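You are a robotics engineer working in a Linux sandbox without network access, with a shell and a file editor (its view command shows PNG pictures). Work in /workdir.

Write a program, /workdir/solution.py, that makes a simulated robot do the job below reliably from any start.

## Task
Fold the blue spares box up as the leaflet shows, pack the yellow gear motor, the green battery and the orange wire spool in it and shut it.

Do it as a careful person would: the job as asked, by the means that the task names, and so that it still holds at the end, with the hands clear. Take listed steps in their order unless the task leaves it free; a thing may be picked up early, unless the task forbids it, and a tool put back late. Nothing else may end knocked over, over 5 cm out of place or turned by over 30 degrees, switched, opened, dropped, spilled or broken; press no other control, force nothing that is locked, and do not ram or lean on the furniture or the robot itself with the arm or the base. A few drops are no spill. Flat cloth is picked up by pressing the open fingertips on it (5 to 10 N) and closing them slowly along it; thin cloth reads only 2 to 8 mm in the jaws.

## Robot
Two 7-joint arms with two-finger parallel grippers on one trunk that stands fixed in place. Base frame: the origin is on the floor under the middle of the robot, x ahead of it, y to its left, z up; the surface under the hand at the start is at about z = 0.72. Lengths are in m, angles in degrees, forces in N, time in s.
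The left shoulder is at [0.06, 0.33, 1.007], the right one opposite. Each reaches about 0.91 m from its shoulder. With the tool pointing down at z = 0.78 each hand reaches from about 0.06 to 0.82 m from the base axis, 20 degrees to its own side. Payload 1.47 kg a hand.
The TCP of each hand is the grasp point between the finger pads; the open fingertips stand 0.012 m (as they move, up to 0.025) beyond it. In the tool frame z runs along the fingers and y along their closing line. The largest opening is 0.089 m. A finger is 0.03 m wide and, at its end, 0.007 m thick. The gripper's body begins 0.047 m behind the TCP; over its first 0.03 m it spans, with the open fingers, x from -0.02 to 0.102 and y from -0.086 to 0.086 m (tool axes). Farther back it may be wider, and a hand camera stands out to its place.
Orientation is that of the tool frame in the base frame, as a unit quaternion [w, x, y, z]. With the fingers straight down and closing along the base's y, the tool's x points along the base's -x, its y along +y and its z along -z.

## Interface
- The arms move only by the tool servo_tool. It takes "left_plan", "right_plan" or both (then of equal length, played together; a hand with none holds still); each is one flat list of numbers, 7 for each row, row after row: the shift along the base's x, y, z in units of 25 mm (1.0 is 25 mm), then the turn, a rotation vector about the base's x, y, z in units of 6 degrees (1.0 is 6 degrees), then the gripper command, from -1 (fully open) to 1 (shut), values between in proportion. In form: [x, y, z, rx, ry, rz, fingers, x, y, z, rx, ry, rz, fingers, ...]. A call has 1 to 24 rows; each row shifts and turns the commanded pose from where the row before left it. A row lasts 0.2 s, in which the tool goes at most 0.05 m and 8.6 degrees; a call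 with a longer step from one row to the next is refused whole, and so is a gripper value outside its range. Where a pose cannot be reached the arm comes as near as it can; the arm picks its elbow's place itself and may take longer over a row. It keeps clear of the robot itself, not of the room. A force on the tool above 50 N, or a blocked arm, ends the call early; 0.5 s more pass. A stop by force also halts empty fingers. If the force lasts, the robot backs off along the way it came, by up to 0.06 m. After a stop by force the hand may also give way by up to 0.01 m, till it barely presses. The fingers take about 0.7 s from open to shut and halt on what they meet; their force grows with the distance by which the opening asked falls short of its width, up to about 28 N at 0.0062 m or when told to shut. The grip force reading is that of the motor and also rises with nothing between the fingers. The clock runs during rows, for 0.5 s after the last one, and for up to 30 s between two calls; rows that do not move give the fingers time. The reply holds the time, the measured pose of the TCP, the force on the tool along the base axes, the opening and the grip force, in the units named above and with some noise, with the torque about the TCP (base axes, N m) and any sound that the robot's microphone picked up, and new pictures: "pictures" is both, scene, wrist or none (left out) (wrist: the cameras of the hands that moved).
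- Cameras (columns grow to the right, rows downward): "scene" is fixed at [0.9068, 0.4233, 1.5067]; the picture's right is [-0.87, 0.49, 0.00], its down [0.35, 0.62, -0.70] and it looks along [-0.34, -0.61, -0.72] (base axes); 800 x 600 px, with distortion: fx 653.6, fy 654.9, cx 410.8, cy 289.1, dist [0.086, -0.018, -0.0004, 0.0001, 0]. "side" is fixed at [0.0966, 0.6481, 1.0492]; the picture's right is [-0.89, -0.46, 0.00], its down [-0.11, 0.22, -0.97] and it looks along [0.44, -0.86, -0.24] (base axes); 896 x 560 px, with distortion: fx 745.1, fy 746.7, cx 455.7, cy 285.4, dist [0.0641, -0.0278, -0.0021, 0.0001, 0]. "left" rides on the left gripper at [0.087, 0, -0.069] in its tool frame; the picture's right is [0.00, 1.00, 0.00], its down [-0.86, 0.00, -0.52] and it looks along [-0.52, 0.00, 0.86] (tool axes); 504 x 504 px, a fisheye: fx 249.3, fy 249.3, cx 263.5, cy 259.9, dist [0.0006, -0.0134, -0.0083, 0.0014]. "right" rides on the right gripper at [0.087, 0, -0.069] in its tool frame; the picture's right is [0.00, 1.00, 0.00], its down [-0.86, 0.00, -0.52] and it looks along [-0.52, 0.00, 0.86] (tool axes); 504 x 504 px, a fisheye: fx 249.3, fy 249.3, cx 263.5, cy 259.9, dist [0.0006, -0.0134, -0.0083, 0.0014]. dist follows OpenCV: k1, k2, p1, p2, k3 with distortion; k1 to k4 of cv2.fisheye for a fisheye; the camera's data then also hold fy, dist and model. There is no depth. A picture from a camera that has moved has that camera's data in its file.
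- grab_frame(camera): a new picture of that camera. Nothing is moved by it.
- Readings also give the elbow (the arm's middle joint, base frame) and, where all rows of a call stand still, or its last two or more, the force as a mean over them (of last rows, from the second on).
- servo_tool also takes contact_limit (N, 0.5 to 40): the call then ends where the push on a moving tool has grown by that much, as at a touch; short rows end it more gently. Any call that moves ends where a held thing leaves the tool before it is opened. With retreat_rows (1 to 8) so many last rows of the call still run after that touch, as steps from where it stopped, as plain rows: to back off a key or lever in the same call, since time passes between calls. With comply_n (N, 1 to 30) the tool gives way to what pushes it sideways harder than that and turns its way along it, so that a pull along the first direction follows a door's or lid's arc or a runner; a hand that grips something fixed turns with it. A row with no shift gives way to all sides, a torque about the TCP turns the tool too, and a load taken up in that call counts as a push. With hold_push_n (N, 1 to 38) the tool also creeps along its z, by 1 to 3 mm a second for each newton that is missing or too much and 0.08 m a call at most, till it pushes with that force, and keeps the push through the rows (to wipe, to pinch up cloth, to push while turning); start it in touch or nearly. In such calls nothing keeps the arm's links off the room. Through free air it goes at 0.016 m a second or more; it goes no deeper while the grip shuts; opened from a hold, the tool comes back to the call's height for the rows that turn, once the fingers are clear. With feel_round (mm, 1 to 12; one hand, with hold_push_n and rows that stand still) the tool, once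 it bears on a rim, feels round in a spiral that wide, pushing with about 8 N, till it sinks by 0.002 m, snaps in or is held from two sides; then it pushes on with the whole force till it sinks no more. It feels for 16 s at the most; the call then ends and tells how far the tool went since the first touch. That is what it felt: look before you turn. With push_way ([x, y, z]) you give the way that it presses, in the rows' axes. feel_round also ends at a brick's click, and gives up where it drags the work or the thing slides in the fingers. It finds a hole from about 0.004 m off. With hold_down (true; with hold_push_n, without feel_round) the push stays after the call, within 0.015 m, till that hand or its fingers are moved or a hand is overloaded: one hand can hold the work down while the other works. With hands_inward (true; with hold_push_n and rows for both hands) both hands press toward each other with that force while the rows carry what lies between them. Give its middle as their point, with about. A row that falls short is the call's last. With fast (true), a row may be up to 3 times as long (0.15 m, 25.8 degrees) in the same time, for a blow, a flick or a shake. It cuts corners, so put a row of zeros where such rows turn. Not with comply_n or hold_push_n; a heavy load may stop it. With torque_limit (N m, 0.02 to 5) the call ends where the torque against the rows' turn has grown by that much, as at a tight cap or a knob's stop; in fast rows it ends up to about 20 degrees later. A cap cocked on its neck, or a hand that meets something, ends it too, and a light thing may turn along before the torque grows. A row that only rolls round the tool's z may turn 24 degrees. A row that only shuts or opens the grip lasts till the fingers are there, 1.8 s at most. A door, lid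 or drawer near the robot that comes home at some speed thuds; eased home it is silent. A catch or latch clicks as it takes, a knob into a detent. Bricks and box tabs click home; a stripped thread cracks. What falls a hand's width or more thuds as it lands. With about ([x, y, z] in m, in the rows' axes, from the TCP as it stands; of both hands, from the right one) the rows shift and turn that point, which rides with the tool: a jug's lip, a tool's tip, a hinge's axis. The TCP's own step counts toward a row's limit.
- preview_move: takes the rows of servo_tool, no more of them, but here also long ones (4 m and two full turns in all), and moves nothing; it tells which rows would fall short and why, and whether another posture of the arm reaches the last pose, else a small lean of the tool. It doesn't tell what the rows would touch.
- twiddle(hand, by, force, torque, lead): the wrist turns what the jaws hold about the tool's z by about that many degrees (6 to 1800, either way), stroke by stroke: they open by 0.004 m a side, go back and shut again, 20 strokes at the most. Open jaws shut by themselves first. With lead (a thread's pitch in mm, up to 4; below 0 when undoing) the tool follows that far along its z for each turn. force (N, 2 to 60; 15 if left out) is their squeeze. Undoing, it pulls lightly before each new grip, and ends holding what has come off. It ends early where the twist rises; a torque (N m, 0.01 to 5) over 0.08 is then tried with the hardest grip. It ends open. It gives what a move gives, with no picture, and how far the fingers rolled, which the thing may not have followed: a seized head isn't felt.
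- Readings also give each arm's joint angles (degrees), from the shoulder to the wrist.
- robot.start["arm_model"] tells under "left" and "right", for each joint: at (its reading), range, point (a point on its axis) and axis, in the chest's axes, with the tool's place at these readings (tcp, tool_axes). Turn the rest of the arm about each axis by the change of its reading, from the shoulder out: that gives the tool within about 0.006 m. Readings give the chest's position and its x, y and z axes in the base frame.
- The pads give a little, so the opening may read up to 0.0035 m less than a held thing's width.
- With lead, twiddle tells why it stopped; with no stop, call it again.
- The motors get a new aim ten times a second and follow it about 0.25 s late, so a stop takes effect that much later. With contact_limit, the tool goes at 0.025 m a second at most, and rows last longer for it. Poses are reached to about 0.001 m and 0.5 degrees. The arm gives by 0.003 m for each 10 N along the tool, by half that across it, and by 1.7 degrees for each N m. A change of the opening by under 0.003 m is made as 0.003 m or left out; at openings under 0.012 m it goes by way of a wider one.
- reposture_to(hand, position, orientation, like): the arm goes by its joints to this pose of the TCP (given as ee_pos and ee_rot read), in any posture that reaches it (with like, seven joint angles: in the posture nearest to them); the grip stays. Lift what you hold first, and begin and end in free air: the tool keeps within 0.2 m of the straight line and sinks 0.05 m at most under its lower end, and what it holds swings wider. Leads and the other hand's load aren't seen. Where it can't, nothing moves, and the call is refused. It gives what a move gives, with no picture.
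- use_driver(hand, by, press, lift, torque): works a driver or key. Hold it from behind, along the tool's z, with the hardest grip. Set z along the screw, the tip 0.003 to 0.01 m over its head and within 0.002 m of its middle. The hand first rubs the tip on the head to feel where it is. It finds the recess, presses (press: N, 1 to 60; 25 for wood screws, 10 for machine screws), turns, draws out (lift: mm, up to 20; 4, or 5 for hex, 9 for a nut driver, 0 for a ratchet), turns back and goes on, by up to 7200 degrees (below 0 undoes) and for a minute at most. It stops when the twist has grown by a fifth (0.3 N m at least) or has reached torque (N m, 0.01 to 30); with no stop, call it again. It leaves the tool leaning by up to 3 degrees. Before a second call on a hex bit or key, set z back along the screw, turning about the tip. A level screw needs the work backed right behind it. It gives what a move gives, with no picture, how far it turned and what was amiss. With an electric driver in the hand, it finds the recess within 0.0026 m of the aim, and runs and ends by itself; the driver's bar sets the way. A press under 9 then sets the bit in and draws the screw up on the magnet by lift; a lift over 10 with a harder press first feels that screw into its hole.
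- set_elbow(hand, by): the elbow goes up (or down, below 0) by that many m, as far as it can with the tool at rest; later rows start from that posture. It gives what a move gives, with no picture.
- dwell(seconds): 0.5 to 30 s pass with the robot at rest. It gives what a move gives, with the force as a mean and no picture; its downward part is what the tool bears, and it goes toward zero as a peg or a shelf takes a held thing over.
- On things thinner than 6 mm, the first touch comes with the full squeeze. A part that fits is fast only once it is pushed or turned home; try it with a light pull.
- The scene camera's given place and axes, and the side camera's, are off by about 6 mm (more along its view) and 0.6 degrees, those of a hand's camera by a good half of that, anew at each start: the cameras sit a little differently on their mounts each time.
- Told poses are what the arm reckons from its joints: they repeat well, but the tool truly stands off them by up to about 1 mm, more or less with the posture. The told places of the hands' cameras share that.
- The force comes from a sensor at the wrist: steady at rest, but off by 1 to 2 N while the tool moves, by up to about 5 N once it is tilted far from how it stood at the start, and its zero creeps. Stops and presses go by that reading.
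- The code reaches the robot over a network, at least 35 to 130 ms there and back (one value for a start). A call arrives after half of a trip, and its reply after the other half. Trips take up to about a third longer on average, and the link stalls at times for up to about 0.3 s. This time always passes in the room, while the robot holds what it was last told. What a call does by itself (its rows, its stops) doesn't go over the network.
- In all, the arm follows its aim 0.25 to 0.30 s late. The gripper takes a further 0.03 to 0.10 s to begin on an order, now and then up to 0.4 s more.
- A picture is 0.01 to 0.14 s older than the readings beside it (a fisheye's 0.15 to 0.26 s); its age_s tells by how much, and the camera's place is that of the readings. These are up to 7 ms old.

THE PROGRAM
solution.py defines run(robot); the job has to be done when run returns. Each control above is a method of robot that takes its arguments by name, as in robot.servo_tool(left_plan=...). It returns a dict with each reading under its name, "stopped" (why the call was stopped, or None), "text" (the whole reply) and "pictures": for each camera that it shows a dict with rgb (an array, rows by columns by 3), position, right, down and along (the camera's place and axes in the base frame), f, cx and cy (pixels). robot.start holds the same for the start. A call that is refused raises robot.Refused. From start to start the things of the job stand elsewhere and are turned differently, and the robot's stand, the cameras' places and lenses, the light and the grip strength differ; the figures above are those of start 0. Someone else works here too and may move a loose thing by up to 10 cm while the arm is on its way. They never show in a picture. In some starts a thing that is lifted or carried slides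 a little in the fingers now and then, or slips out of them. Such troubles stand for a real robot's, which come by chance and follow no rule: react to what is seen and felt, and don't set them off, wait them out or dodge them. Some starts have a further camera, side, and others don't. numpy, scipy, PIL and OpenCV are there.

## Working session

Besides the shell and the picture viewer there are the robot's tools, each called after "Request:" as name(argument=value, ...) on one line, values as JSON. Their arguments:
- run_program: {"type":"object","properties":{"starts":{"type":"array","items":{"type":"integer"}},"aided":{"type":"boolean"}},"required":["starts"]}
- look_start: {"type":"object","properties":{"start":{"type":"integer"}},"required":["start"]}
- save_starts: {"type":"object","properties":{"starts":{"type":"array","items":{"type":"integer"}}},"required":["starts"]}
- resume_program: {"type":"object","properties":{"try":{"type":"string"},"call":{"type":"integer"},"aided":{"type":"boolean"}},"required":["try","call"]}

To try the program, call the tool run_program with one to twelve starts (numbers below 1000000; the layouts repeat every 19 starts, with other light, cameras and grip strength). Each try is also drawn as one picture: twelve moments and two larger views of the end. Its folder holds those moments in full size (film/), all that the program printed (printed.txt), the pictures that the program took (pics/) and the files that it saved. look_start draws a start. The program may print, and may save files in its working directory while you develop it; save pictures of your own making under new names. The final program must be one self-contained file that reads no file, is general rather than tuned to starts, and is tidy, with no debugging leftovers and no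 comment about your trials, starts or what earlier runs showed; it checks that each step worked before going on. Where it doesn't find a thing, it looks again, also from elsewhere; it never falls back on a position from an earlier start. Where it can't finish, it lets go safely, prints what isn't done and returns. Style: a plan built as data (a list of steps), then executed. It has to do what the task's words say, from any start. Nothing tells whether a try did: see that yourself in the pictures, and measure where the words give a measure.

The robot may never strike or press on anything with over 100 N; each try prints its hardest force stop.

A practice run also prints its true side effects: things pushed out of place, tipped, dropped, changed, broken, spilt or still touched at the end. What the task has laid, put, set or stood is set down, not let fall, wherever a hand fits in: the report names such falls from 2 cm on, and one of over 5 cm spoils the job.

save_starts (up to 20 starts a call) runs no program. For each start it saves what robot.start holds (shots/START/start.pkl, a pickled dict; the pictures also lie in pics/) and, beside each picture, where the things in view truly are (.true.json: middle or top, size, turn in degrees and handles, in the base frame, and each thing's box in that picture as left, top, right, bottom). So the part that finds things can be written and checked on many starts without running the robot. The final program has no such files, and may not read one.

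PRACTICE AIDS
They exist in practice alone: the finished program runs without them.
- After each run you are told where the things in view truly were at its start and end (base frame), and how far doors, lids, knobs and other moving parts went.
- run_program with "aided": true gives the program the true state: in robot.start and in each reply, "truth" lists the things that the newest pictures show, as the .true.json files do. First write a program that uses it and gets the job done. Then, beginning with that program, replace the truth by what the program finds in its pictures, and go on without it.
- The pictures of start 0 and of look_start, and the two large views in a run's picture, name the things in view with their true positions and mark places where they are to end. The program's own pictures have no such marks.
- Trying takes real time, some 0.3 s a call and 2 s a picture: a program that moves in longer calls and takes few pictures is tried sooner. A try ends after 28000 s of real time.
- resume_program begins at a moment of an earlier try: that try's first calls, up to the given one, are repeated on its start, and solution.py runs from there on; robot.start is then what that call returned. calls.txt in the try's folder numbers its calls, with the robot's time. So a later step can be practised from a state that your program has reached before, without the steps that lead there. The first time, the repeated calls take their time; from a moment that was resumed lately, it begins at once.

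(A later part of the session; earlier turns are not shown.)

```bash
cd /workdir && cat src/a_geometry.py src/b_blank.py src/d_arms.py src/e_choosing.py; cat dev/debug.py; tail -5 solution.py
```

```text
"""Fold the blue spares box, pack the three parts into it and shut it.

Lengths are in mm and angles in degrees. A pose is a 4x4 matrix; a hand's pose is that of the
middle of its shut fingertips, with z along the fingers and x toward its camera.
"""
import itertools
import re
from contextlib import suppress
from dataclasses import dataclass, field
from functools import partial

import cv2
import numpy as np
from scipy import ndimage
from scipy.spatial.transform import Rotation


class Setback(Exception):
    """A step did not go as it should."""


# ---------------------------------------------------------------- geometry

X, Y, Z = np.eye(3)
SAME = np.eye(4)
MIRROR_X = np.diag([-1.0, 1, 1, 1])
MIRROR_Y = np.diag([1.0, -1, 1, 1])
HALF_TURN = MIRROR_X @ MIRROR_Y
inv = np.linalg.inv


def cos(degrees):
    return np.cos(np.radians(degrees))


def sin(degrees):
    return np.sin(np.radians(degrees))


def bearing(x, y):
    return np.degrees(np.arctan2(y, x))


def wrap(degrees):
    return (degrees + 180) % 360 - 180


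def norm(v):
    return np.linalg.norm(v, axis=-1)


def unit(v):
    return v / (norm(v)[..., None] + 1e-12)


def dot(a, b):
    return (a * b).sum(-1)


def shift(x=0.0, y=0.0, z=0.0):
    pose = np.eye(4)
    pose[:3, 3] = x, y, z
    return pose


def turn(axis, degrees=1.0, about=(0, 0, 0)):
    pose = np.eye(4)
    pose[:3, :3] = Rotation.from_rotvec(np.multiply(axis, degrees), degrees=True).as_matrix()
    pose[:3, 3] = about - pose[:3, :3] @ about
    return pose


def carry(pose, points):
    """The points moved by a pose, or by each of a stack of poses."""
    return points @ np.swapaxes(pose[..., :3, :3], -1, -2) + pose[..., None, :3, 3]


def tool(at, camera=0, lean=0, toward=0, corner=0):
    """Fingers down with the camera on the bearing `camera` and the wrist leaning `toward` a bearing.

    The point of the fingertips that is `corner` along the tool's x lies `at` the given place.
    """
    down = np.diag([1.0, -1, -1, 1])
    return shift(*at) @ turn(Z, toward) @ turn(Y, lean) @ turn(Z, camera - toward) @ down @ shift(-corner)


# ---------------------------------------------------------------- the box

CARD = 3.0
WALL = 44.0


def both_halves(half):
    return half + [(-x, y) for x, y in half[::-1]]


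def left_and_right(name, parent, crease, outward, outline):
    return {f'{side} {name}': (parent.format(side), (sign * crease[0], crease[1]), 90 - sign * (90 - outward),
                               [(sign * x, y) for x, y in outline])
            for side, sign in (('right', 1), ('left', -1))}


# The flat blank, with the origin under the middle of its base and y toward the lid. For each panel:
# the panel that it hangs on, a point on its crease, the bearing in which it lies from there, and its outline.
PANELS = {
    'base': (None, (0, 0), 0, both_halves([(81.5, -61.5), (81.5, 61.5)])),
    **left_and_right('side', 'base', (81.5, 0), 0, [(81.5, -58.3), (121.5, -58.3), (121.5, 58.3), (81.5, 58.3)]),
    **left_and_right('front ear', '{} side', (81.5, -58.3), -90,
                     [(84.5, -58.3), (84.5, -110.8), (110, -110.8), (120, -90.8), (120, -58.3)]),
    **left_and_right('back ear', '{} side', (81.5, 58.3), 90,
                     [(84.5, 58.3), (84.5, 106), (110, 106), (120, 86), (120, 58.3)]),
    'front wall': ('base', (0, -61.5), -90, both_halves([(81.5, -61.5), (81.5, -102.5)])),
    'wall top': ('front wall', (0, -102.5), -90, both_halves([(78, -102.5), (78, -109.2)])),
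    'inner wall': ('wall top', (0, -109.2), -90,
                   both_halves([(77.7, -109.2), (75.5, -148), (62, -148), (60, -150.8), (30, -150.8), (28, -148)])),
    'back wall': ('base', (0, 61.5), 90, both_halves([(80.5, 61.5), (80.5, 102.6)])),
    'lid': ('back wall', (0, 102.6), 90, both_halves([(77, 102.6), (77, 215.5)])),
    **left_and_right('wing', 'lid', (77, 159.4), 0,
                     [(77, 108.2), (91, 115.7), (102, 129), (109.2, 145.7), (109.2, 195.7), (77, 208.7)]),
    'tuck': ('lid', (0, 215.5), 90, both_halves([(71.5, 215.5), (60.5, 247.5)])),
}


def panel_poses(shape):
    """Where each panel is, for the crease angles in `shape` (flat where it has none)."""
    poses = {None: SAME}
    for name, (parent, crease, outward, _) in PANELS.items():
        poses[name] = poses[parent] @ turn((sin(outward), -cos(outward), 0), shape.get(name, 0), (*crease, CARD / 2))
    return np.array([poses[name] for name in PANELS])


def trace(outline):
    """Points along a polygon, each with the direction of its edge."""
    corners, points = np.array(outline, float), []
    for a, b in zip(corners, np.roll(corners, -1, 0)):
        count = int(norm(b - a) / 5) + 1
        points += [(*(a + (b - a) * (k + 0.5) / count), *unit(b - a)) for k in range(count)]
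    return np.array(points)


def sample_blank():
    """Points along the panels' outlines and points spread over the panels, each after its panel's index."""
    rim, faces = [], []
    for index, (_, _, _, outline) in enumerate(PANELS.values()):
        corners = np.float32(outline)
        rim += [(index, *point) for point in trace(outline)]
        grid = [np.linspace(low + 2, high - 2, int((high - low) / 16) + 2) for low, high in zip(corners.min(0), corners.max(0))]
        faces += [(index, *point) for point in itertools.product(*grid)
                  if cv2.pointPolygonTest(corners, np.float32(point), False) >= 0]
    return np.array(rim), np.array(faces)


RIM, FACES = sample_blank()


def folded(shape, samples, height=CARD / 2):
    """The samples of the flat blank, at a height in the card, where they lie in a folded shape."""
    flat = np.c_[samples[:, 1:3], np.broadcast_to(height, len(samples)), np.ones(len(samples))]
    return np.einsum('nij,nj->ni', panel_poses(shape)[samples[:, 0].astype(int)], flat)[:, :3]


def hover_height(shape):
    return max(110, folded(shape, RIM)[:, 2].max() + 45)


# ---------------------------------------------------------------- the arms

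SHOULDER = {'left': np.array([60.0, 330, 1007]), 'right': np.array([60.0, -330, 1007])}
OTHER = {'left': 'right', 'right': 'left'}
TIP = 24.3
WIDE = 88.8
UPPER_ARM, FOREARM, WRIST_OFFSET, HAND_LENGTH = 297.7, 351.2, 76.0, 247.0 + TIP

# Balls (x, y, z, radius) that cover a shut hand, in its own frame.
HAND_BALLS = np.array([
    (0, 0, -16, 16), (0, 0, -48, 26), (0, 27, -74, 26), (0, -27, -74, 26), (0, 18, -108, 36),
    (0, -18, -108, 36), (-45, 0, -115, 22), (-45, 0, -140, 22), (94, 0, -105, 32), (65, 0, -140, 28),
    (0, 0, -145, 50), (0, 0, -190, 48), (0, 0, -235, 48), (0, 0, -275, 50)], float)
ARM_RADII = np.r_[HAND_BALLS[:, 3], 55, 50, 50, 50, 50, 55, 62, 62]


def nearest_side(point):
    return min(SHOULDER, key=lambda side: norm(point - SHOULDER[side]))


def posture(side, poses):
    """Elbow-up postures for a stack of poses: joint angles, reach to spare and the covering balls' centres."""
    along, camera = poses[..., :3, 2], poses[..., :3, 0]
    flange = poses[..., :3, 3] - HAND_LENGTH * along - SHOULDER[side]
    forearm = unit(flange)
    for _ in range(4):
        outward = unit(forearm - dot(forearm, along)[..., None] * along)
        wrist = flange - WRIST_OFFSET * outward
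        ahead, span = unit(wrist * (1, 1, 0)), norm(wrist)
        slope = bearing(wrist[..., 2], dot(wrist, ahead))
        upper, lower = (slope + sign * np.degrees(np.arccos(np.clip((a * a + span ** 2 - b * b) / (2 * a * span), -1, 1)))
                        for sign, a, b in ((-1, UPPER_ARM, FOREARM), (1, FOREARM, UPPER_ARM)))
        pitch = lower + 12.75
        forearm = sin(pitch)[..., None] * ahead + cos(pitch)[..., None] * Z
    elbow = UPPER_ARM * (sin(upper)[..., None] * ahead + cos(upper)[..., None] * Z)
    level, bend = np.cross(Z, ahead), unit(np.cross(forearm, along))
    sign = 1 if side == 'right' else -1
    joints = np.stack([
        sign * bearing(ahead[..., 0], ahead[..., 1]), upper - 10.16, 0 * span, pitch - upper + 10.16,
        sign * bearing(dot(level, bend), dot(np.cross(level, bend), forearm)),
        np.degrees(np.arccos(np.clip(dot(forearm, along), -1, 1))),
        sign * bearing(dot(outward, camera), dot(np.cross(outward, camera), along))], -1)
    links = [wrist - back * forearm for back in (0, 60, 120, 180, 240, 300)] + [elbow, 0.7 * elbow]
    balls = np.concatenate([carry(poses, HAND_BALLS[:, :3]), np.stack(links, -2) + SHOULDER[side]], -2)
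    return joints, UPPER_ARM + FOREARM - span, balls


class Hand:
    """One arm. Its poses and forces are given in `frame`; `roll` tells how the hand is turned over."""

    def __init__(self, rig, side):
        self.rig, self.side = rig, side
        self.frame = self.roll = SAME
        self.zero = np.zeros(3)
        self.gap = self.opening()
        self.aim = self.held_at = self.measured()
        self.relief = None    # the opening and the poses by which the hand lets go of what it holds

    def use(self, frame=SAME, flipped=False):
        self.frame, self.roll = frame, roll_for(frame, flipped)

    def reading(self, name):
        return np.array(self.rig.reply[f'{self.side}_{name}'], float)

    def opening(self):
        return 1000 * float(self.reading('finger_gap'))

    def measured(self):
        pose = shift(*1000 * self.reading('ee_pos'))
        pose[:3, :3] = Rotation.from_quat(np.roll(self.reading('ee_rot'), -1)).as_matrix()
        return pose @ shift(z=TIP)

    def local(self, pose):
        return inv(self.frame) @ pose @ self.roll

    def point(self, corner=0):
        """Where the fingertips' point at `corner` along the tool's x is."""
        return (self.local(self.measured()) @ shift(corner))[:3, 3]

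    def push(self):
        name = 'mean force' if f'{self.side}_mean force' in self.rig.reply else 'ft_force'
        return self.reading(name)

    def tare(self):
        self.zero = self.push()

    def force(self):
        return (self.push() - self.zero) @ self.frame[:3, :3]

    def move(self, *poses, step=40, rest=0, gap=None, **options):
        """Go through the poses in straight lines. Tells whether a touch ended the way early."""
        self.gap = self.gap if gap is None else gap
        grip = 1 - 2 * self.gap / WIDE
        rows, aims, last = [], [], self.aim @ shift(z=-TIP)
        for pose in poses:
            goal = self.frame @ pose @ self.roll @ shift(z=-TIP)
            way = goal[:3, 3] - last[:3, 3]
            spin = Rotation.from_matrix(goal[:3, :3] @ last[:3, :3].T).as_rotvec(degrees=True)
            count = int(max(norm(way) / step, norm(spin) / 8) + 0.999) or 1
            for _ in range(count):
                last = shift(*way / count) @ turn(spin, 1 / count, last[:3, 3]) @ last
                rows.append([*way / count / 25, *spin / count / 6, grip])
                aims.append(last)
        rows += [[0] * 6 + [grip]] * rest
        aims += [last] * rest
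        for first in range(0, len(rows), 24):
            plan = [float(value) for row in rows[first:first + 24] for value in row]
            stopped = self.rig.call('servo_tool', **{self.side + '_plan': plan}, **options)['stopped']
            self.aim = self.measured() if stopped else aims[first:first + 24][-1] @ shift(z=TIP)
            if stopped and 'contact_limit' in options:
                return True
            if stopped:
                raise Setback(f'the {self.side} arm was stopped: {stopped}')
        return False

    def nudge(self, x=0, y=0, z=0, **options):
        return self.move(shift(x, y, z) @ self.local(self.aim), **options)

    def swing(self, goal):
        centre = goal @ shift(z=-TIP)
        stopped = self.rig.call('reposture_to', hand=self.side, position=(centre[:3, 3] / 1000).tolist(),
                                orientation=np.roll(Rotation.from_matrix(goal[:3, :3]).as_quat(), 1).tolist(),
                                like=posture(self.side, goal)[0].tolist())['stopped']
        self.aim = self.measured()
        if stopped:
            raise Setback(f'the {self.side} arm was stopped: {stopped}')

    def fly(self, pose):
        """Go through free air to a pose, in the elbow-up posture; if there is no way, from higher up and nearer the shoulder."""
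        goal = self.frame @ pose @ self.roll
        try:
            self.swing(goal)
        except Setback:
            home = 70 * unit((SHOULDER[self.side] + 250 * X - self.aim[:3, 3]) * (1, 1, 0))
            self.move(self.local(shift(*home[:2], np.clip(980 - self.aim[2, 3], 0, 70)) @ self.aim), step=25)
            self.swing(goal)


def roll_for(frame, flipped):
    """The hand is the same turned by half a turn or mirrored, but for the side that its camera is on."""
    return (MIRROR_Y if np.linalg.det(frame) < 0 else SAME) @ (HALF_TURN if flipped else SAME)


class Rig:
    """The robot, with its last reply and its two hands."""

    def __init__(self, robot):
        self.robot, self.reply = robot, robot.start
        self.clicks = 0
        self.hands = {side: Hand(self, side) for side in SHOULDER}

    def call(self, control, **arguments):
        try:
            self.reply = getattr(self.robot, control)(**arguments)
        except self.robot.Refused as reason:
            raise Setback(f'{control} was refused: {reason}') from None
        self.clicks += sum(line.count('click') for line in re.findall('heard:.*', self.reply['text']))
        return self.reply

    def wait(self, seconds):
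        self.call('dwell', seconds=seconds)


# ---------------------------------------------------------------- choosing hands and places

@dataclass
class Step:
    """A step of the plan. It is done in one of its `frames` on the box, which may be mirrored."""
    name: str
    work: object
    frames: list
    way: list                                    # poses that the working hand passes
    hold: tuple = None                           # x, y and force with which the other hand holds the box down
    assist: list = None                          # poses that the other hand passes toward the end
    folds: dict = field(default_factory=dict)    # for each crease, the angle that it should keep and how far it may fall short
    meanwhile: dict = field(default_factory=dict)  # angles that other creases take while the step is done
    clicks: int = 0                              # how many tabs have to click home
    part: str = None                             # what the working hand has to fetch

    def result(self, shape):
        return {**shape, **{name: angles[0] for name, angles in self.folds.items()}}


def above(pose, shape):
    return shift(z=max(0, hover_height(shape) - pose[2, 3])) @ pose


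def comfort(room, side, poses):
    """How easily an arm takes each run of poses (1 with ease, 0 barely), and where its balls then are."""
    joints, spare, balls = posture(side, poses)
    elbow, pitch, roll = (joints[..., k] for k in (3, 5, 6))
    margins = [spare / 45, (170 - elbow) / 20, (pitch - 10) / 20, (168 - abs(roll)) / 20, (180 - abs(roll - roll[..., :1])) / 20,
               (room.clearance(balls[..., 0, :], room.free) - 8) / 12,
               (room.clearance(balls, room.open) - ARM_RADII)[..., 1:].min(-1) / 25,
               (balls[..., :len(HAND_BALLS), 0] - HAND_BALLS[:, 3] - 120).min(-1) / 30,
               (balls[..., 1] - ARM_RADII - room.wall).min(-1) / 40]
    return np.min(margins, (0, -1)), balls


def least_gap(first, second):
    """Between an arm in some poses and the other arm in some poses, given by their balls."""
    radii = [np.tile(np.float32(ARM_RADII + 10 * (ARM_RADII > 49)), balls.shape[-3]) for balls in (first, second)]
    a, b = (np.float32(balls.reshape(*balls.shape[:-3], len(sizes), 3)) for balls, sizes in zip((first, second), radii))
    squares = dot(a, a)[..., None] + dot(b, b)[..., None, :] - 2 * a @ np.swapaxes(b, -1, -2)
    return (np.sqrt(np.maximum(squares, 0)) - radii[0][:, None] - radii[1]).min((-1, -2))


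def stands(step, shape, frame):
    """The poses in which a leaning hand can hold the box down without touching its walls."""
    poses = np.array([tool((*step.hold[:2], CARD + 2 * abs(sin(camera))), toward + camera, 30, toward, 15 * cos(camera))
                      for toward in range(0, 360, 45) for camera in range(0, 360, 90)])
    walls = np.concatenate([folded({**state, **step.meanwhile}, np.r_[RIM[:, :3], FACES]) for state in (shape, step.result(shape))])
    balls = carry(frame @ poses @ roll_for(frame, False), HAND_BALLS[:, :3])
    gaps = (norm(balls[:, :, None] - walls[walls[:, 2] > 8]).min(-1, initial=999) - HAND_BALLS[:, 3]).min(-1)
    return poses[gaps >= min(-3, gaps.max())]


def choices(step, shape, room, places):
    """Each way of doing a step, with its merit, its best stand and whether its assisting hand is flipped at each place."""
    for index, frame in enumerate(step.frames):
        at = (places @ frame)[:, None]
        rolls = np.array([roll_for(frame, flipped) for flipped in (False, True)])
        way = np.array([above(step.way[0], shape), above(step.way[-1], step.result(shape)), *step.way])
        holds = stands(step, shape, frame) if step.hold else None
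        for side in SHOULDER:
            if step.hold:
                hold_ease, hold_balls = comfort(room, OTHER[side], (at @ holds @ rolls[0])[:, :, None])
            if step.assist:
                help_ease, help_balls = comfort(room, OTHER[side], at[:, None] @ np.array(step.assist) @ rolls[:, None])
            for flipped, roll in enumerate(rolls):
                merit, balls = comfort(room, side, at @ way @ roll)
                stand = helper_flipped = [None] * len(places)
                if room.parts.get(step.part) is not None:
                    spot = room.parts[step.part]
                    merit = np.minimum(merit, posture(side, tool(spot))[1] / 45)
                if step.hold:
                    ease = np.minimum(hold_ease, merit[:, None] + 0.1 * np.minimum(hold_ease, 2))
                    rows, columns = np.nonzero(ease > 0)
                    ease[rows, columns] = np.minimum(ease[rows, columns], least_gap(balls[rows], hold_balls[rows, columns]) / 25 + 0.4)
                    merit, stand = np.minimum(merit, ease.max(1)), holds[ease.argmax(1)]
                if step.assist:
                    ease = np.minimum(help_ease, least_gap(balls[:, None, -1 if step.hold else 2:], help_balls) / 25 + 0.8)
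                    merit, helper_flipped = np.minimum(merit, ease.max(1)), ease.argmax(1)
                yield (index, side, flipped), merit, stand, helper_flipped


def merits(steps, shape, room, places, every=1):
    """How well the steps, or every so many of them, can be done at each place."""
    shapes = list(itertools.accumulate(steps, lambda before, step: step.result(before), initial=shape))
    return np.clip([np.max([merit for _, merit, _, _ in choices(step, before, room, places)], 0)
                    for step, before in list(zip(steps, shapes))[::every]], -1, 1)


def plan_slide(steps, shape, room, place, grips):
    """The grip and the places along the way that slide the box to where the steps go best, or None if it is there."""
    offsets = [20 * np.arange(min(0, (low - now) // 20), max(0, (high - now) // 20) + 1)
               for now, low, high in zip(place[:2, 3], (room.edge + 60, -150), (620, 450))]
    places = np.array([[shift(x, y) for y in offsets[1]] for x in offsets[0]])[:, :, None] \
        @ place @ np.array([turn(Z, 7.5 * k) for k in range(48)])
    start = (np.abs(offsets[0]).argmin(), np.abs(offsets[1]).argmin(), 0)
    rim = folded(shape, RIM[::4])
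    clear, resting = (np.array([room.clearance(carry(row, rim), plan).min(-1) for row in places]) for plan in (room.open, room.free))
    toll = np.where(clear > min(0, clear[start]) - 4, 1 + np.maximum(0, 5 - clear / 4) ** 2, np.inf)
    lengths = norm(np.moveaxis(np.indices((3, 3, 3)) - 1, 0, -1))

    def around(costs):
        return np.pad(np.pad(costs, ((0, 0), (0, 0), (1, 1)), 'wrap'), ((1, 1), (1, 1), (0, 0)), constant_values=np.inf)

    routes = {}
    for (index, grip), side, flipped in itertools.product(enumerate(grips), SHOULDER, (0, 1)):
        poses = (places @ grip @ roll_for(grip, flipped))[..., None, :, :]
        if comfort(room, side, poses[start])[0] > 0:
            ease = np.array([comfort(room, side, row)[0] for row in poses])
            price = np.where(ease > 0, toll + 4 * np.maximum(0, 1 - ease), np.inf)
            costs = np.full(toll.shape, np.inf)
            costs[start] = 0
            for _ in range(60):
                costs = np.minimum(costs, price + ndimage.grey_erosion(around(costs), structure=-lengths)[1:-1, 1:-1, 1:-1])
            routes[index, side, flipped] = costs
    if not routes:
        return None
    cost = np.min(list(routes.values()), 0)
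    nodes = np.argwhere((resting > 8) & np.isfinite(cost))
    nodes = np.r_[[start], nodes[((nodes - start) % 2 == 0).all(1)]]
    for every, count in ((4, 120), (1, 1)):
        table = merits(steps, shape, room, places[tuple(nodes.T)], every)
        effort = cost[tuple(nodes.T)]
        ranking = 1.5 * table[0] + table.min(0) + table.mean(0) - 0.001 * effort - 0.2 * (effort > 0)
        nodes = nodes[np.argsort(-ranking)[:count]]
    node = tuple(nodes[0])
    grip = min(routes, key=lambda key: routes[key][node])
    path, costs = [], around(routes[grip])
    while node != start:
        path.insert(0, places[node])
        i, j, k = node
        move = np.unravel_index((costs[i:i + 3, j:j + 3, k:k + 3] + lengths + 1e9 * (lengths == 0)).argmin(), (3, 3, 3))
        node = (i + move[0] - 1, j + move[1] - 1, (k + move[2] - 1) % 48)
    return (*grip, path) if path else None

# ======== development harness (not part of the final program)
import pickle, time, os, traceback, zlib
np.set_printoptions(suppress=True,linewidth=220,precision=1)
class D: truth={}; fresh=set(); calls=0; t=0; job=None; log=[]; nlook=0; pics=[]
def note(*a): D.log.append('%4d %5.0f '%(D.calls,D.t)+' '.join(str(x) for x in a)); open('log.txt','a').write(D.log[-1]+'\n')
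def short(n): return ''.join(w[0] for w in n.split()).upper() if ' ' in n else n
def absorb(o):
    t=o.get('truth')
    if t:
        t=t['things'] if isinstance(t,dict) else t
        for x in t:
            n=x['name'].replace('blue spares box ','').replace('lid wing','wing').replace('lid flap','tuck'); D.truth[n]=x; D.fresh.add(n)
    if o.get('time_s') is not None: D.t=o['time_s']
class Spy:
    def __init__(s,r): s.r=r; s.start=r.start; s.Refused=r.Refused; absorb(r.start)
    def __getattr__(s,n):
        def f(**k):
            D.calls+=1
            try: o=getattr(s.r,n)(**k)
            except s.r.Refused as e: note('REFUSED',n,str(e)[:200]); raise
            if n!='grab_frame': D.fresh=set()
            else: D.pics.append((D.calls,k['camera']))
            absorb(o)
            for l in o['text'].split('\n'):
                if 'heard' in l or 'short' in l: note('   >>',l[:160])
            if o.get('stopped') and 'as much as was asked' not in str(o['stopped']): note('   !!',str(o['stopped'])[:140])
            if n=='servo_tool' and TRACE and D.job:
                for h in D.job.hands.values():
                    if h.side+'_plan' in k:
                        old=D.job.rig.reply; D.job.rig.reply=o
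                        open('trace.txt','a').write('%d %.1f %s %d c-%s c+%s F%s g%.1f %s\n'%(D.calls,D.t,h.side[0],len(k[h.side+'_plan'])//7,h.point(-15),h.point(15),h.force(),h.opening(),'STOP' if o['stopped'] else '')); D.job.rig.reply=old
            return o
        return f
def truth_place():
    T=D.truth
    if 'blue spares box' not in D.fresh: return None
    A=[(0,0)]; B=[T['blue spares box']['centre'][:2]]
    for k,v in {'front wall':(0,-61.5),'back wall':(0,61.5),'left side':(-81.5,0),'right side':(81.5,0)}.items():
        if k in D.fresh: A.append(v); B.append(T[k]['pivot'][:2])
    A=np.array(A,float); B=np.array(B)*1000; a=A-A.mean(0); b=B-B.mean(0)
    yaw=bearing((a*b).sum(),(a[:,0]*b[:,1]-a[:,1]*b[:,0]).sum()) if len(A)>2 else T['blue spares box']['yaw']; R=turn(Z,yaw)
    return shift(*(B.mean(0)-R[:2,:2]@A.mean(0)),720.0)@R
def xyyaw(p): return np.array([*p[:3,3],bearing(p[0,0],p[1,0])])
def err(job):
    p=truth_place(); return '' if p is None else 'err%s'%xyyaw(inv(p)@job.place)
def angles(job):
    return ' '.join('%s %.0f'%(short(n),a)+('/%.0f%s'%(D.truth[n]['now'],'' if n in D.fresh else '?') if n in D.truth else '') for n,a in job.shape.items())
def wrapm(cls,name,after,before=None):
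    f=getattr(cls,name)
    def g(s,*a,**k):
        if before: before(s,*a,**k)
        r=f(s,*a,**k); after(s,r,*a,**k); return r
    setattr(cls,name,g)
def keep(kind,job,before):
    open('looks.pkl','ab').write(pickle.dumps(dict(kind=kind,call=D.calls,pics=D.pics[-3:],before=before,place=job.place,shape=job.shape,truth={n:D.truth[n] for n in D.fresh},tplace=truth_place())))
def pre(s,*a,**k): D.before=(s.place,dict(s.shape),list(a[0].folds) if a and isinstance(a[0],Step) else ())
wrapm(Job,'look',lambda s,r,*a,**k:(note('  look',xyyaw(s.place),err(s),D.agree,angles(s)),keep('look',s,D.before)),pre)
wrapm(Job,'sight',lambda s,r,h,*a,**k:(note('  over',h.side,D.agree,np.int32(h.reading('joint angles'))),keep('over',s,D.before)),pre)
_find_part=find_part
def find_part(view,part,near,*a):
    f=_find_part(view,part,near,*a); n=[k for k,v in PARTS.items() if v is part][0]; t=D.truth.get(n)
    note('  part',n[:6],f if f is None else xyyaw(f)[[0,1,3]],t and (np.array(t['centre'])*1000,t.get('yaw')),'' if n in D.fresh else '?'); return f
wrapm(Job,'survey',lambda s,r:note('survey',xyyaw(s.place),err(s),D.agree,'edge',s.room.edge,'wall',s.room.wall))
_agreement=agreement
def agreement(*a): D.agree=_agreement(*a).astype(int); return D.agree
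_plan_slide=plan_slide
def plan_slide(steps,shape,room,place,grips):
    t=time.time(); p=_plan_slide(steps,shape,room,place,grips)
    note('  slide',p and (p[:3],len(p[3]),xyyaw(p[3][-1]),merits(steps,shape,room,p[3][-1][None])[:,0]),'%.1fs'%(time.time()-t)); return p
_Crew=Crew
def Crew(step,frame,worker,flipped,helper,hf):
    note('  crew',worker.side,'flip' if flipped else '','mirror' if np.linalg.det(frame)<0 else '','merit',merits([step],D.job.shape,D.job.room,D.job.place[None])[0],step.hold and helper.local(helper.aim)[:3,2],'hflip' if hf else '','hold F',helper.force() if step.hold else '')
    return _Crew(step,frame,worker,flipped,helper,hf)
class Halt(Exception): pass
_perform=perform
def perform(job,step,later):
    state={k:v for k,v in vars(job).items() if k not in('rig','hands')}
    if not os.path.exists('room.pkl'): open('room.pkl','wb').write(zlib.compress(pickle.dumps({k:(np.float16(v) if k=='to_tall' else v) for k,v in vars(job.room).items()}),1))
    state['room']=None; state['cameras']={k:vars(c) for k,c in job.cameras.items()}; state['plan']=[s.name for s in [step]+later]; state['parts']=job.room.parts
    pickle.dump(state,open('state_%d.pkl'%D.calls,'wb'))
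    note('STEP',step.name)
    if step.name==STOP or D.count==MAXSTEPS: raise Halt
    D.count+=1
    _perform(job,step,later)
_print=print
def print(*a): note('PRINT',*a); _print(*a)
_run=run; _init=Job.__init__
def init(s,r): _init(s,r); D.job=s
Job.__init__=init
def run(robot):
    D.count=0; t=time.time(); spy=Spy(robot)
    try:
        if RESUME:
            d,n=min(RESUME,key=lambda r:abs(D.t-[float(l.split()[1]) for l in open(f'/workdir/runs/{r[0]}/log.txt') if ' STEP ' in l and int(l.split()[0])==r[1]][0])); note('resume',d,n); D.calls=n; job=Job(spy); st=pickle.load(open(f'/workdir/runs/{d}/state_{n}.pkl','rb'))
            for k,c in st.pop('cameras').items(): vars(job.cameras[k]).update(c)
            names=st.pop('plan'); parts=st.pop('parts'); vars(job).update(st); job.room=Room.__new__(Room)
            vars(job.room).update(pickle.loads(zlib.decompress(open(f'/workdir/runs/{d}/room.pkl','rb').read()))); job.room.to_tall=np.float32(job.room.to_tall); job.room.parts=parts; job.room.wall=getattr(job.room,'wall',-630)
            job.hover=hover_height(job.shape)
            for h in job.hands.values(): h.gap=0
            every=SIDE_STEPS+LATER_STEPS; plan=[s for s in every if s.name in names or s.name[:-6] in names] if len(names)<len(every)-1 else [s for n in names for s in every if s.name==n]
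            plan+=[s for s in every[max(i for i,s in enumerate(every) if s.name in names)+1:]]
            try:
                while plan: perform(job,plan[0],plan[1:]); plan.pop(0)
            except Setback as e: print('Stopped',e)
        else: _run(spy)
    except Halt: pass
    except Exception: note(traceback.format_exc()); _print(traceback.format_exc()[-600:])
    note('END real %.0f'%(time.time()-t))
            except Setback as e: print('Stopped',e)
        else: _run(spy)
    except Halt: pass
    except Exception: note(traceback.format_exc()); _print(traceback.format_exc()[-600:])
    note('END real %.0f'%(time.time()-t))
```

```bash
cd /workdir && cat build.sh && grep -n "^RESUME\|^STOP\|^MAXSTEPS\|^TRACE" solution.py
```

```text
#!/bin/bash
# ./build.sh            -> final program;  ./build.sh dev "STOP=...;..." -> with harness
cd /workdir; cat src/*.py > solution.py
if [ "$1" = dev ]; then echo -e "\nSTOP=None; MAXSTEPS=99; RESUME=None; TRACE=True\n$2" >> solution.py; cat dev/debug.py >> solution.py; fi
python3 -c "import ast;ast.parse(open('/workdir/solution.py').read())" && wc -l solution.py
1470:STOP=None; MAXSTEPS=99; RESUME=None; TRACE=True
```

Request:
run_program(starts=[19,20,21,22,23,24,25,26,27,28,29,30], aided=true)

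```text
start 19: the program ran to its end; ended at 1328 s after 762 calls; force stops 0; side effects: none; picture: runs/057_start19/film.png
truly, at the start (base frame, m): blue spares box middle [0.554, 0.058, 0.721], turned 180.0 degrees; yellow gear motor middle [0.482, -0.351, 0.735], turned 15.0 degrees; blue spares box inside top [0.554, 0.056, 0.723], turned 180.0 degrees; green battery middle [0.566, -0.33, 0.733], turned -75.0 degrees; orange wire spool middle [0.65, -0.308, 0.738], turned -75.0 degrees; blue spares box right side middle [0.452, 0.058, 0.721], turned to 0.0 degrees (shut 90.0, open 0.0); picking tray middle [0.568, -0.33, 0.724], turned -75.0 degrees; blue spares box lid flap middle [0.553, -0.174, 0.721], turned to 0.0 degrees (shut 90.0, open 0.0); blue spares box right back ear middle [0.452, -0.023, 0.721], turned to 0.0 degrees (shut 90.0, open 0.0); blue spares box right lid wing middle [0.461, -0.103, 0.721], turned to 0.0 degrees (shut 90.0, open 0.0); blue spares box right front ear middle [0.452, 0.142, 0.721], turned to -0.0 degrees (shut 90.0, open 0.0); blue spares box lid middle [0.554, -0.101, 0.721], turned to -0.0 degrees (shut 90.0, open 0.0); blue spares box back wall middle [0.554, -0.024, 0.721], turned to -0.0 degrees (shut 90.0, open 0.0); blue spares box front wall middle [0.554, 0.14, 0.721], turned to -0.0 degrees (shut 90.0, open 0.0); blue spares box wall top middle [0.555, 0.164, 0.721], turned to -0.0 degrees (shut 90.0, open 0.0); blue spares box inner wall middle [0.555, 0.188, 0.721], turned to 0.0 degrees (shut 90.0, open 0.0)
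truly, at the end (base frame, m): blue spares box middle [0.568, -0.072, 0.721], turned 12.0 degrees; yellow gear motor middle [0.482, -0.351, 0.735], turned 15.0 degrees; blue spares box inside top [0.568, -0.07, 0.723], turned 12.0 degrees; green battery middle [0.566, -0.33, 0.733], turned -75.0 degrees; orange wire spool middle [0.65, -0.308, 0.738], turned -75.0 degrees; blue spares box wall top middle [0.58, -0.129, 0.763], turned to 84.8 degrees (shut 90.0, open 0.0); blue spares box front wall middle [0.581, -0.132, 0.742], turned to 89.3 degrees (shut 90.0, open 0.0); blue spares box inner wall middle [0.579, -0.125, 0.743], turned to 94.2 degrees (shut 90.0, open 0.0); blue spares box right front ear middle [0.635, -0.118, 0.742], turned to 89.5 degrees (shut 90.0, open 0.0); blue spares box left front ear middle [0.525, -0.14, 0.742], turned to 89.5 degrees (shut 90.0, open 0.0); blue spares box right side middle [0.648, -0.055, 0.742], turned to 89.8 degrees (shut 90.0, open 0.0); blue spares box left side middle [0.488, -0.088, 0.742], turned to 89.9 degrees (shut 90.0, open 0.0); blue spares box right back ear middle [0.614, -0.006, 0.742], turned to 96.6 degrees (shut 90.0, open 0.0); blue spares box right lid wing middle [0.619, 0.061, 0.804], turned to 93.5 degrees (shut 90.0, open 0.0); blue spares box left back ear middle [0.5, -0.029, 0.742], turned to 97.2 degrees (shut 90.0, open 0.0); blue spares box lid middle [0.542, 0.055, 0.792], turned to 0.7 degrees (shut 90.0, open 0.0)
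truly, parts that move: blue spares box right side turns from 90 (shut) to 0 (open) degrees: 0 at the start, 0 to 156.1 on the way, 89.8 at the end; blue spares box lid flap turns from 90 (shut) to 0 (open) degrees: 0 at the start, -1.1 to 96.2 on the way, 55.3 at the end; blue spares box right back ear turns from 90 (shut) to 0 (open) degrees: 0 at the start, -64.1 to 164.1 on the way, 96.6 at the end; blue spares box right lid wing turns from 90 (shut) to 0 (open) degrees: 0 at the start, 0 to 157.7 on the way, 93.5 at the end; blue spares box right front ear turns from 90 (shut) to 0 (open) degrees: -0 at the start, -64.1 to 152.3 on the way, 89.5 at the end; blue spares box lid turns from 90 (shut) to 0 (open) degrees: -0 at the start, -3.4 to 9 on the way, 0.7 at the end; blue spares box back wall turns from 90 (shut) to 0 (open) degrees: -0 at the start, -0.3 to 90.9 on the way, 45.6 at the end; blue spares box front wall turns from 90 (shut) to 0 (open) degrees: -0 at the start, -0 to 91.3 on the way, 89.3 at the end
fold the back wall up: the back wall is stuck
fold the back wall up: the back wall is stuck
pack the yellow gear motor: the yellow gear motor is not where it was
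pack the yellow gear motor: the yellow gear motor is not where it was
pack the yellow gear motor: the yellow gear motor is not where it was
pack the yellow gear motor: the yellow gear motor is not where it was
Stopped because the yellow gear motor is not where it was. Not done: pack the yellow gear motor; pack the green battery; pack the orange wire spool; shut the lid

start 20: the program ran to its end; ended at 1490 s after 862 calls; force stops 0; side effects: none; picture: runs/057_start20/film.png
truly, at the start (base frame, m): blue spares box middle [0.404, 0.122, 0.721], turned 5.0 degrees; yellow gear motor middle [0.504, -0.145, 0.735], turned -154.0 degrees; blue spares box inside top [0.404, 0.123, 0.723], turned 5.0 degrees; green battery middle [0.426, -0.182, 0.733], turned 116.0 degrees; orange wire spool middle [0.348, -0.22, 0.738], turned 116.0 degrees; box leaflet middle [0.703, 0.026, 0.853], turned -90.0 degrees; blue spares box right side middle [0.506, 0.131, 0.721], turned to 0.0 degrees (shut 90.0, open 0.0); blue spares box right back ear middle [0.499, 0.212, 0.721], turned to 0.0 degrees (shut 90.0, open 0.0); blue spares box right front ear middle [0.513, 0.047, 0.721], turned to -0.0 degrees (shut 90.0, open 0.0); blue spares box right lid wing middle [0.482, 0.291, 0.721], turned to 0.0 degrees (shut 90.0, open 0.0); picking tray middle [0.424, -0.183, 0.724], turned 116.0 degrees; blue spares box back wall middle [0.397, 0.204, 0.721], turned to -0.0 degrees (shut 90.0, open 0.0); blue spares box front wall middle [0.411, 0.04, 0.721], turned to -0.0 degrees (shut 90.0, open 0.0); blue spares box lid middle [0.39, 0.28, 0.721], turned to -0.0 degrees (shut 90.0, open 0.0); blue spares box wall top middle [0.413, 0.016, 0.721],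 turned to -0.0 degrees (shut 90.0, open 0.0); blue spares box inner wall middle [0.415, -0.007, 0.721], turned to 0.0 degrees (shut 90.0, open 0.0)
truly, at the end (base frame, m): blue spares box middle [0.463, 0.273, 0.721], turned 8.0 degrees; yellow gear motor middle [0.415, 0.268, 0.734], turned 6.0 degrees; blue spares box inside top [0.463, 0.275, 0.723], turned 8.0 degrees; green battery middle [0.51, 0.289, 0.732], turned -80.0 degrees; orange wire spool middle [0.462, 0.275, 0.737], turned -27.0 degrees; picking tray middle [0.424, -0.183, 0.724], turned 116.0 degrees; blue spares box wall top middle [0.471, 0.215, 0.763], turned to 85.4 degrees (shut 90.0, open 0.0); blue spares box left front ear middle [0.415, 0.208, 0.742], turned to 89.5 degrees (shut 90.0, open 0.0); box leaflet middle [0.703, 0.026, 0.853], turned -90.0 degrees; blue spares box front wall middle [0.471, 0.212, 0.742], turned to 89.3 degrees (shut 90.0, open 0.0); blue spares box inner wall middle [0.47, 0.219, 0.743], turned to 93.6 degrees (shut 90.0, open 0.0); blue spares box lid flap middle [0.47, 0.223, 0.74], turned to 84.0 degrees (shut 90.0, open 0.0); blue spares box right front ear middle [0.526, 0.222, 0.742], turned to 89.5 degrees (shut 90.0, open 0.0); blue spares box back wall middle [0.455, 0.335, 0.742], turned to 87.8 degrees (shut 90.0, open 0.0); blue spares box left back ear middle [0.398, 0.321, 0.742], turned to 94.0 degrees (shut 90.0, open 0.0); blue spares box right back ear middle [0.513, 0.337, 0.742], turned to 94.0 degrees (shut 90.0, open 0.0)
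truly, parts that move: blue spares box right side turns from 90 (shut) to 0 (open) degrees: 0 at the start, 0 to 158.6 on the way, 90.2 at the end; blue spares box right back ear turns from 90 (shut) to 0 (open) degrees: 0 at the start, -72.1 to 165.5 on the way, 94 at the end; blue spares box right front ear turns from 90 (shut) to 0 (open) degrees: -0 at the start, -72.1 to 148.3 on the way, 89.5 at the end; blue spares box right lid wing turns from 90 (shut) to 0 (open) degrees: 0 at the start, 0 to 154.8 on the way, 91.4 at the end; blue spares box back wall turns from 90 (shut) to 0 (open) degrees: -0 at the start, -0.2 to 90.9 on the way, 87.8 at the end; blue spares box front wall turns from 90 (shut) to 0 (open) degrees: -0 at the start, -0 to 91.3 on the way, 89.3 at the end; blue spares box lid turns from 90 (shut) to 0 (open) degrees: -0 at the start, -3.2 to 95.5 on the way, 95.5 at the end; blue spares box wall top turns from 90 (shut) to 0 (open) degrees: -0 at the start, -0.8 to 98.3 on the way, 85.4 at the end
roll the front wall over and lock it: the inner wall does not go home
fold the back wall up: the back wall is stuck
fold the back wall up: the back wall is stuck

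start 21: the program ran to its end; ended at 1439 s after 854 calls; force stops 0; side effects: none; picture: runs/057_start21/film.png
truly, at the start (base frame, m): blue spares box middle [0.482, 0.108, 0.721], turned 54.0 degrees; yellow gear motor middle [0.619, -0.111, 0.735], turned -169.0 degrees; blue spares box inside top [0.481, 0.109, 0.723], turned 54.0 degrees; green battery middle [0.534, -0.125, 0.733], turned 101.0 degrees; orange wire spool middle [0.448, -0.142, 0.738], turned 101.0 degrees; blue spares box right back ear middle [0.476, 0.238, 0.721], turned to 0.0 degrees (shut 90.0, open 0.0); blue spares box back wall middle [0.416, 0.156, 0.721], turned to -0.0 degrees (shut 90.0, open 0.0); blue spares box right lid wing middle [0.406, 0.278, 0.721], turned to 0.0 degrees (shut 90.0, open 0.0); blue spares box right side middle [0.542, 0.19, 0.721], turned to 0.0 degrees (shut 90.0, open 0.0); blue spares box lid middle [0.353, 0.202, 0.721], turned to -0.0 degrees (shut 90.0, open 0.0); blue spares box right front ear middle [0.61, 0.141, 0.721], turned to -0.0 degrees (shut 90.0, open 0.0); blue spares box lid flap middle [0.295, 0.245, 0.721], turned to 0.0 degrees (shut 90.0, open 0.0); blue spares box left back ear middle [0.356, 0.074, 0.721], turned to 0.0 degrees (shut 90.0, open 0.0); blue spares box front wall middle [0.549, 0.059, 0.721], turned to -0.0 degrees (shut 90.0, open 0.0); blue spares box left lid wing middle [0.297, 0.129, 0.721], turned to 0.0 degrees (shut 90.0, open 0.0); blue spares box left side middle [0.422, 0.025, 0.721], turned to 0.0 degrees (shut 90.0, open 0.0)
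truly, at the end (base frame, m): blue spares box middle [0.581, 0.105, 0.721], turned 27.0 degrees; yellow gear motor middle [0.539, 0.086, 0.737], turned -139.0 degrees; blue spares box inside top [0.58, 0.107, 0.723], turned 27.0 degrees; green battery middle [0.627, 0.132, 0.732], turned 117.0 degrees; orange wire spool middle [0.582, 0.109, 0.737], turned 98.0 degrees; picking tray middle [0.529, -0.12, 0.724], turned 99.0 degrees; blue spares box left front ear middle [0.558, 0.028, 0.742], turned to 89.5 degrees (shut 90.0, open 0.0); blue spares box left side middle [0.508, 0.069, 0.742], turned to 90.5 degrees (shut 90.0, open 0.0); blue spares box left lid wing middle [0.51, 0.075, 0.744], turned to 92.5 degrees (shut 90.0, open 0.0); blue spares box wall top middle [0.607, 0.053, 0.763], turned to 84.0 degrees (shut 90.0, open 0.0); blue spares box front wall middle [0.609, 0.05, 0.742], turned to 89.3 degrees (shut 90.0, open 0.0); blue spares box inner wall middle [0.606, 0.057, 0.743], turned to 94.9 degrees (shut 90.0, open 0.0); blue spares box lid flap middle [0.604, 0.061, 0.74], turned to 83.7 degrees (shut 90.0, open 0.0); blue spares box lid middle [0.578, 0.111, 0.759], turned to 95.8 degrees (shut 90.0, open 0.0); blue spares box left back ear middle [0.503, 0.13, 0.742], turned to 92.2 degrees (shut 90.0, open 0.0); blue spares box right front ear middle [0.657, 0.079, 0.742], turned to 89.5 degrees (shut 90.0, open 0.0)
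truly, parts that move: blue spares box right back ear turns from 90 (shut) to 0 (open) degrees: 0 at the start, -69.5 to 163.5 on the way, 90.9 at the end; blue spares box back wall turns from 90 (shut) to 0 (open) degrees: -0 at the start, -0.5 to 91 on the way, 87.5 at the end; blue spares box right lid wing turns from 90 (shut) to 0 (open) degrees: 0 at the start, 0 to 159.4 on the way, 94.5 at the end; blue spares box right side turns from 90 (shut) to 0 (open) degrees: 0 at the start, 0 to 157.8 on the way, 90.5 at the end; blue spares box lid turns from 90 (shut) to 0 (open) degrees: -0 at the start, -3.4 to 95.8 on the way, 95.8 at the end; blue spares box right front ear turns from 90 (shut) to 0 (open) degrees: -0 at the start, -69.5 to 152.8 on the way, 89.5 at the end; blue spares box lid flap turns from 90 (shut) to 0 (open) degrees: 0 at the start, -0.5 to 105.2 on the way, 83.7 at the end; blue spares box left back ear turns from 90 (shut) to 0 (open) degrees: 0 at the start, -68.3 to 164.4 on the way, 92.2 at the end
fold the back wall up: the back wall is stuck
fold the back wall up: the back wall is stuck
pack the yellow gear motor: the right arm was stopped: stopped in row 9 (right hand): the held thing left the tool; the commanded pose is now the measured one
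pack the orange wire spool: the fingers did not shut on the orange wire spool

start 22: the program ran to its end; ended at 1390 s after 784 calls; force stops 0; side effects: none; picture: runs/057_start22/film.png
truly, at the start (base frame, m): blue spares box middle [0.444, 0.013, 0.721], turned -54.0 degrees; yellow gear motor middle [0.548, -0.174, 0.735], turned -103.0 degrees; blue spares box inside top [0.445, 0.014, 0.723], turned -54.0 degrees; green battery middle [0.526, -0.257, 0.733], turned 167.0 degrees; orange wire spool middle [0.506, -0.341, 0.738], turned 167.0 degrees; blue spares box back wall middle [0.51, 0.062, 0.721], turned to -0.0 degrees (shut 90.0, open 0.0); blue spares box left back ear middle [0.449, 0.143, 0.721], turned to 0.0 degrees (shut 90.0, open 0.0); blue spares box left side middle [0.383, 0.096, 0.721], turned to 0.0 degrees (shut 90.0, open 0.0); blue spares box lid middle [0.572, 0.107, 0.721], turned to -0.0 degrees (shut 90.0, open 0.0); blue spares box left lid wing middle [0.52, 0.183, 0.721], turned to 0.0 degrees (shut 90.0, open 0.0); blue spares box front wall middle [0.377, -0.035, 0.721], turned to -0.0 degrees (shut 90.0, open 0.0); blue spares box left front ear middle [0.316, 0.046, 0.721], turned to -0.0 degrees (shut 90.0, open 0.0); blue spares box right back ear middle [0.57, -0.021, 0.721], turned to 0.0 degrees (shut 90.0, open 0.0); blue spares box right side middle [0.504, -0.069, 0.721], turned to 0.0 degrees (shut 90.0, open 0.0); blue spares box wall top middle [0.358, -0.05, 0.721], turned to -0.0 degrees (shut 90.0, open 0.0); blue spares box right lid wing middle [0.629, 0.034, 0.721], turned to 0.0 degrees (shut 90.0, open 0.0)
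truly, at the end (base frame, m): blue spares box middle [0.583, -0.006, 0.721], turned 24.0 degrees; yellow gear motor middle [0.54, -0.024, 0.734], turned -157.0 degrees; blue spares box inside top [0.582, -0.004, 0.723], turned 24.0 degrees; green battery middle [0.631, 0.017, 0.732], turned 115.0 degrees; orange wire spool middle [0.582, -0.005, 0.737], turned 169.0 degrees; picking tray middle [0.526, -0.26, 0.724], turned 167.0 degrees; blue spares box left front ear middle [0.556, -0.082, 0.742], turned to 89.5 degrees (shut 90.0, open 0.0); blue spares box left side middle [0.509, -0.039, 0.742], turned to 90.4 degrees (shut 90.0, open 0.0); blue spares box left lid wing middle [0.511, -0.032, 0.744], turned to 92.8 degrees (shut 90.0, open 0.0); blue spares box wall top middle [0.607, -0.059, 0.763], turned to 84.4 degrees (shut 90.0, open 0.0); blue spares box front wall middle [0.608, -0.062, 0.742], turned to 89.3 degrees (shut 90.0, open 0.0); blue spares box inner wall middle [0.605, -0.056, 0.743], turned to 94.6 degrees (shut 90.0, open 0.0); blue spares box lid flap middle [0.603, -0.052, 0.74], turned to 83.6 degrees (shut 90.0, open 0.0); blue spares box lid middle [0.58, 0.0, 0.759], turned to 95.9 degrees (shut 90.0, open 0.0); blue spares box left back ear middle [0.506, 0.023, 0.742], turned to 91.5 degrees (shut 90.0, open 0.0); blue spares box right front ear middle [0.658, -0.037, 0.742], turned to 89.5 degrees (shut 90.0, open 0.0)
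truly, parts that move: blue spares box back wall turns from 90 (shut) to 0 (open) degrees: -0 at the start, -0.1 to 91 on the way, 87.4 at the end; blue spares box left back ear turns from 90 (shut) to 0 (open) degrees: 0 at the start, -64.9 to 166.8 on the way, 91.5 at the end; blue spares box left side turns from 90 (shut) to 0 (open) degrees: 0 at the start, 0 to 156.3 on the way, 90.4 at the end; blue spares box lid turns from 90 (shut) to 0 (open) degrees: -0 at the start, -3.3 to 95.9 on the way, 95.9 at the end; blue spares box left lid wing turns from 90 (shut) to 0 (open) degrees: 0 at the start, 0 to 156.7 on the way, 92.8 at the end; blue spares box front wall turns from 90 (shut) to 0 (open) degrees: -0 at the start, -0 to 91.4 on the way, 89.3 at the end; blue spares box left front ear turns from 90 (shut) to 0 (open) degrees: -0 at the start, -65 to 150.4 on the way, 89.5 at the end; blue spares box right back ear turns from 90 (shut) to 0 (open) degrees: 0 at the start, -74 to 167.2 on the way, 93.9 at the end
fold the back wall up: the back wall is stuck
fold the back wall up: the back wall is stuck

start 23: the program ran to its end; ended at 1397 s after 809 calls; force stops 0; side effects: none; picture: runs/057_start23/film.png
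truly, at the start (base frame, m): blue spares box middle [0.489, 0.028, 0.721], turned 43.0 degrees; yellow gear motor middle [0.61, -0.225, 0.735], turned -180.0 degrees; blue spares box inside top [0.488, 0.03, 0.723], turned 43.0 degrees; green battery middle [0.524, -0.223, 0.733], turned 90.0 degrees; orange wire spool middle [0.437, -0.224, 0.738], turned 90.0 degrees; blue spares box back wall middle [0.433, 0.088, 0.721], turned to -0.0 degrees (shut 90.0, open 0.0); blue spares box right back ear middle [0.507, 0.158, 0.721], turned to 0.0 degrees (shut 90.0, open 0.0); blue spares box lid middle [0.38, 0.144, 0.721], turned to -0.0 degrees (shut 90.0, open 0.0); blue spares box right side middle [0.564, 0.099, 0.721], turned to 0.0 degrees (shut 90.0, open 0.0); blue spares box right lid wing middle [0.445, 0.209, 0.721], turned to 0.0 degrees (shut 90.0, open 0.0); blue spares box left back ear middle [0.359, 0.017, 0.721], turned to 0.0 degrees (shut 90.0, open 0.0); blue spares box left lid wing middle [0.311, 0.082, 0.721], turned to 0.0 degrees (shut 90.0, open 0.0); blue spares box left side middle [0.415, -0.042, 0.721], turned to 0.0 degrees (shut 90.0, open 0.0); blue spares box lid flap middle [0.33, 0.197, 0.721], turned to 0.0 degrees (shut 90.0, open 0.0); blue spares box front wall middle [0.546, -0.031, 0.721], turned to -0.0 degrees (shut 90.0, open 0.0); blue spares box right front ear middle [0.621, 0.038, 0.721], turned to -0.0 degrees (shut 90.0, open 0.0)
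truly, at the end (base frame, m): blue spares box middle [0.582, -0.021, 0.721], turned 13.0 degrees; yellow gear motor middle [0.536, -0.033, 0.734], turned -168.0 degrees; blue spares box inside top [0.582, -0.019, 0.723], turned 13.0 degrees; green battery middle [0.527, -0.226, 0.733], turned 91.0 degrees; orange wire spool middle [0.437, -0.224, 0.738], turned 90.0 degrees; blue spares box wall top middle [0.595, -0.078, 0.763], turned to 83.2 degrees (shut 90.0, open 0.0); blue spares box front wall middle [0.596, -0.081, 0.742], turned to 89.3 degrees (shut 90.0, open 0.0); blue spares box inner wall middle [0.594, -0.074, 0.743], turned to 95.7 degrees (shut 90.0, open 0.0); blue spares box right front ear middle [0.649, -0.066, 0.742], turned to 89.5 degrees (shut 90.0, open 0.0); blue spares box left front ear middle [0.541, -0.09, 0.742], turned to 89.5 degrees (shut 90.0, open 0.0); blue spares box right side middle [0.661, -0.003, 0.742], turned to 90.6 degrees (shut 90.0, open 0.0); blue spares box left side middle [0.503, -0.039, 0.742], turned to 90.6 degrees (shut 90.0, open 0.0); blue spares box right back ear middle [0.627, 0.046, 0.742], turned to 96.7 degrees (shut 90.0, open 0.0); blue spares box left back ear middle [0.513, 0.019, 0.742], turned to 98.8 degrees (shut 90.0, open 0.0); blue spares box right lid wing middle [0.63, 0.113, 0.804], turned to 92.4 degrees (shut 90.0, open 0.0); blue spares box left lid wing middle [0.481, 0.08, 0.804], turned to 93.6 degrees (shut 90.0, open 0.0)
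truly, parts that move: blue spares box back wall turns from 90 (shut) to 0 (open) degrees: -0 at the start, -0.4 to 90.9 on the way, 45.7 at the end; blue spares box right back ear turns from 90 (shut) to 0 (open) degrees: 0 at the start, -71.5 to 164.7 on the way, 96.7 at the end; blue spares box lid turns from 90 (shut) to 0 (open) degrees: -0 at the start, -3.4 to 9.2 on the way, 0.7 at the end; blue spares box right side turns from 90 (shut) to 0 (open) degrees: 0 at the start, 0 to 158.4 on the way, 90.6 at the end; blue spares box right lid wing turns from 90 (shut) to 0 (open) degrees: 0 at the start, 0 to 156.2 on the way, 92.4 at the end; blue spares box left back ear turns from 90 (shut) to 0 (open) degrees: 0 at the start, -68.5 to 168.4 on the way, 98.8 at the end; blue spares box left lid wing turns from 90 (shut) to 0 (open) degrees: 0 at the start, 0 to 157.9 on the way, 93.6 at the end; blue spares box left side turns from 90 (shut) to 0 (open) degrees: 0 at the start, 0 to 157.4 on the way, 90.6 at the end
fold the back wall up: the back wall is stuck
fold the back wall up: the back wall is stuck
pack the green battery: the box is not where it was
pack the green battery: the box is not where it was
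pack the green battery: the box is not where it was
pack the green battery: the box is not where it was
Stopped because the box is not where it was. Not done: pack the green battery; pack the orange wire spool; shut the lid

start 24: the program ran to its end; ended at 765 s after 453 calls; force stops 0; side effects: none; picture: runs/057_start24/film.png
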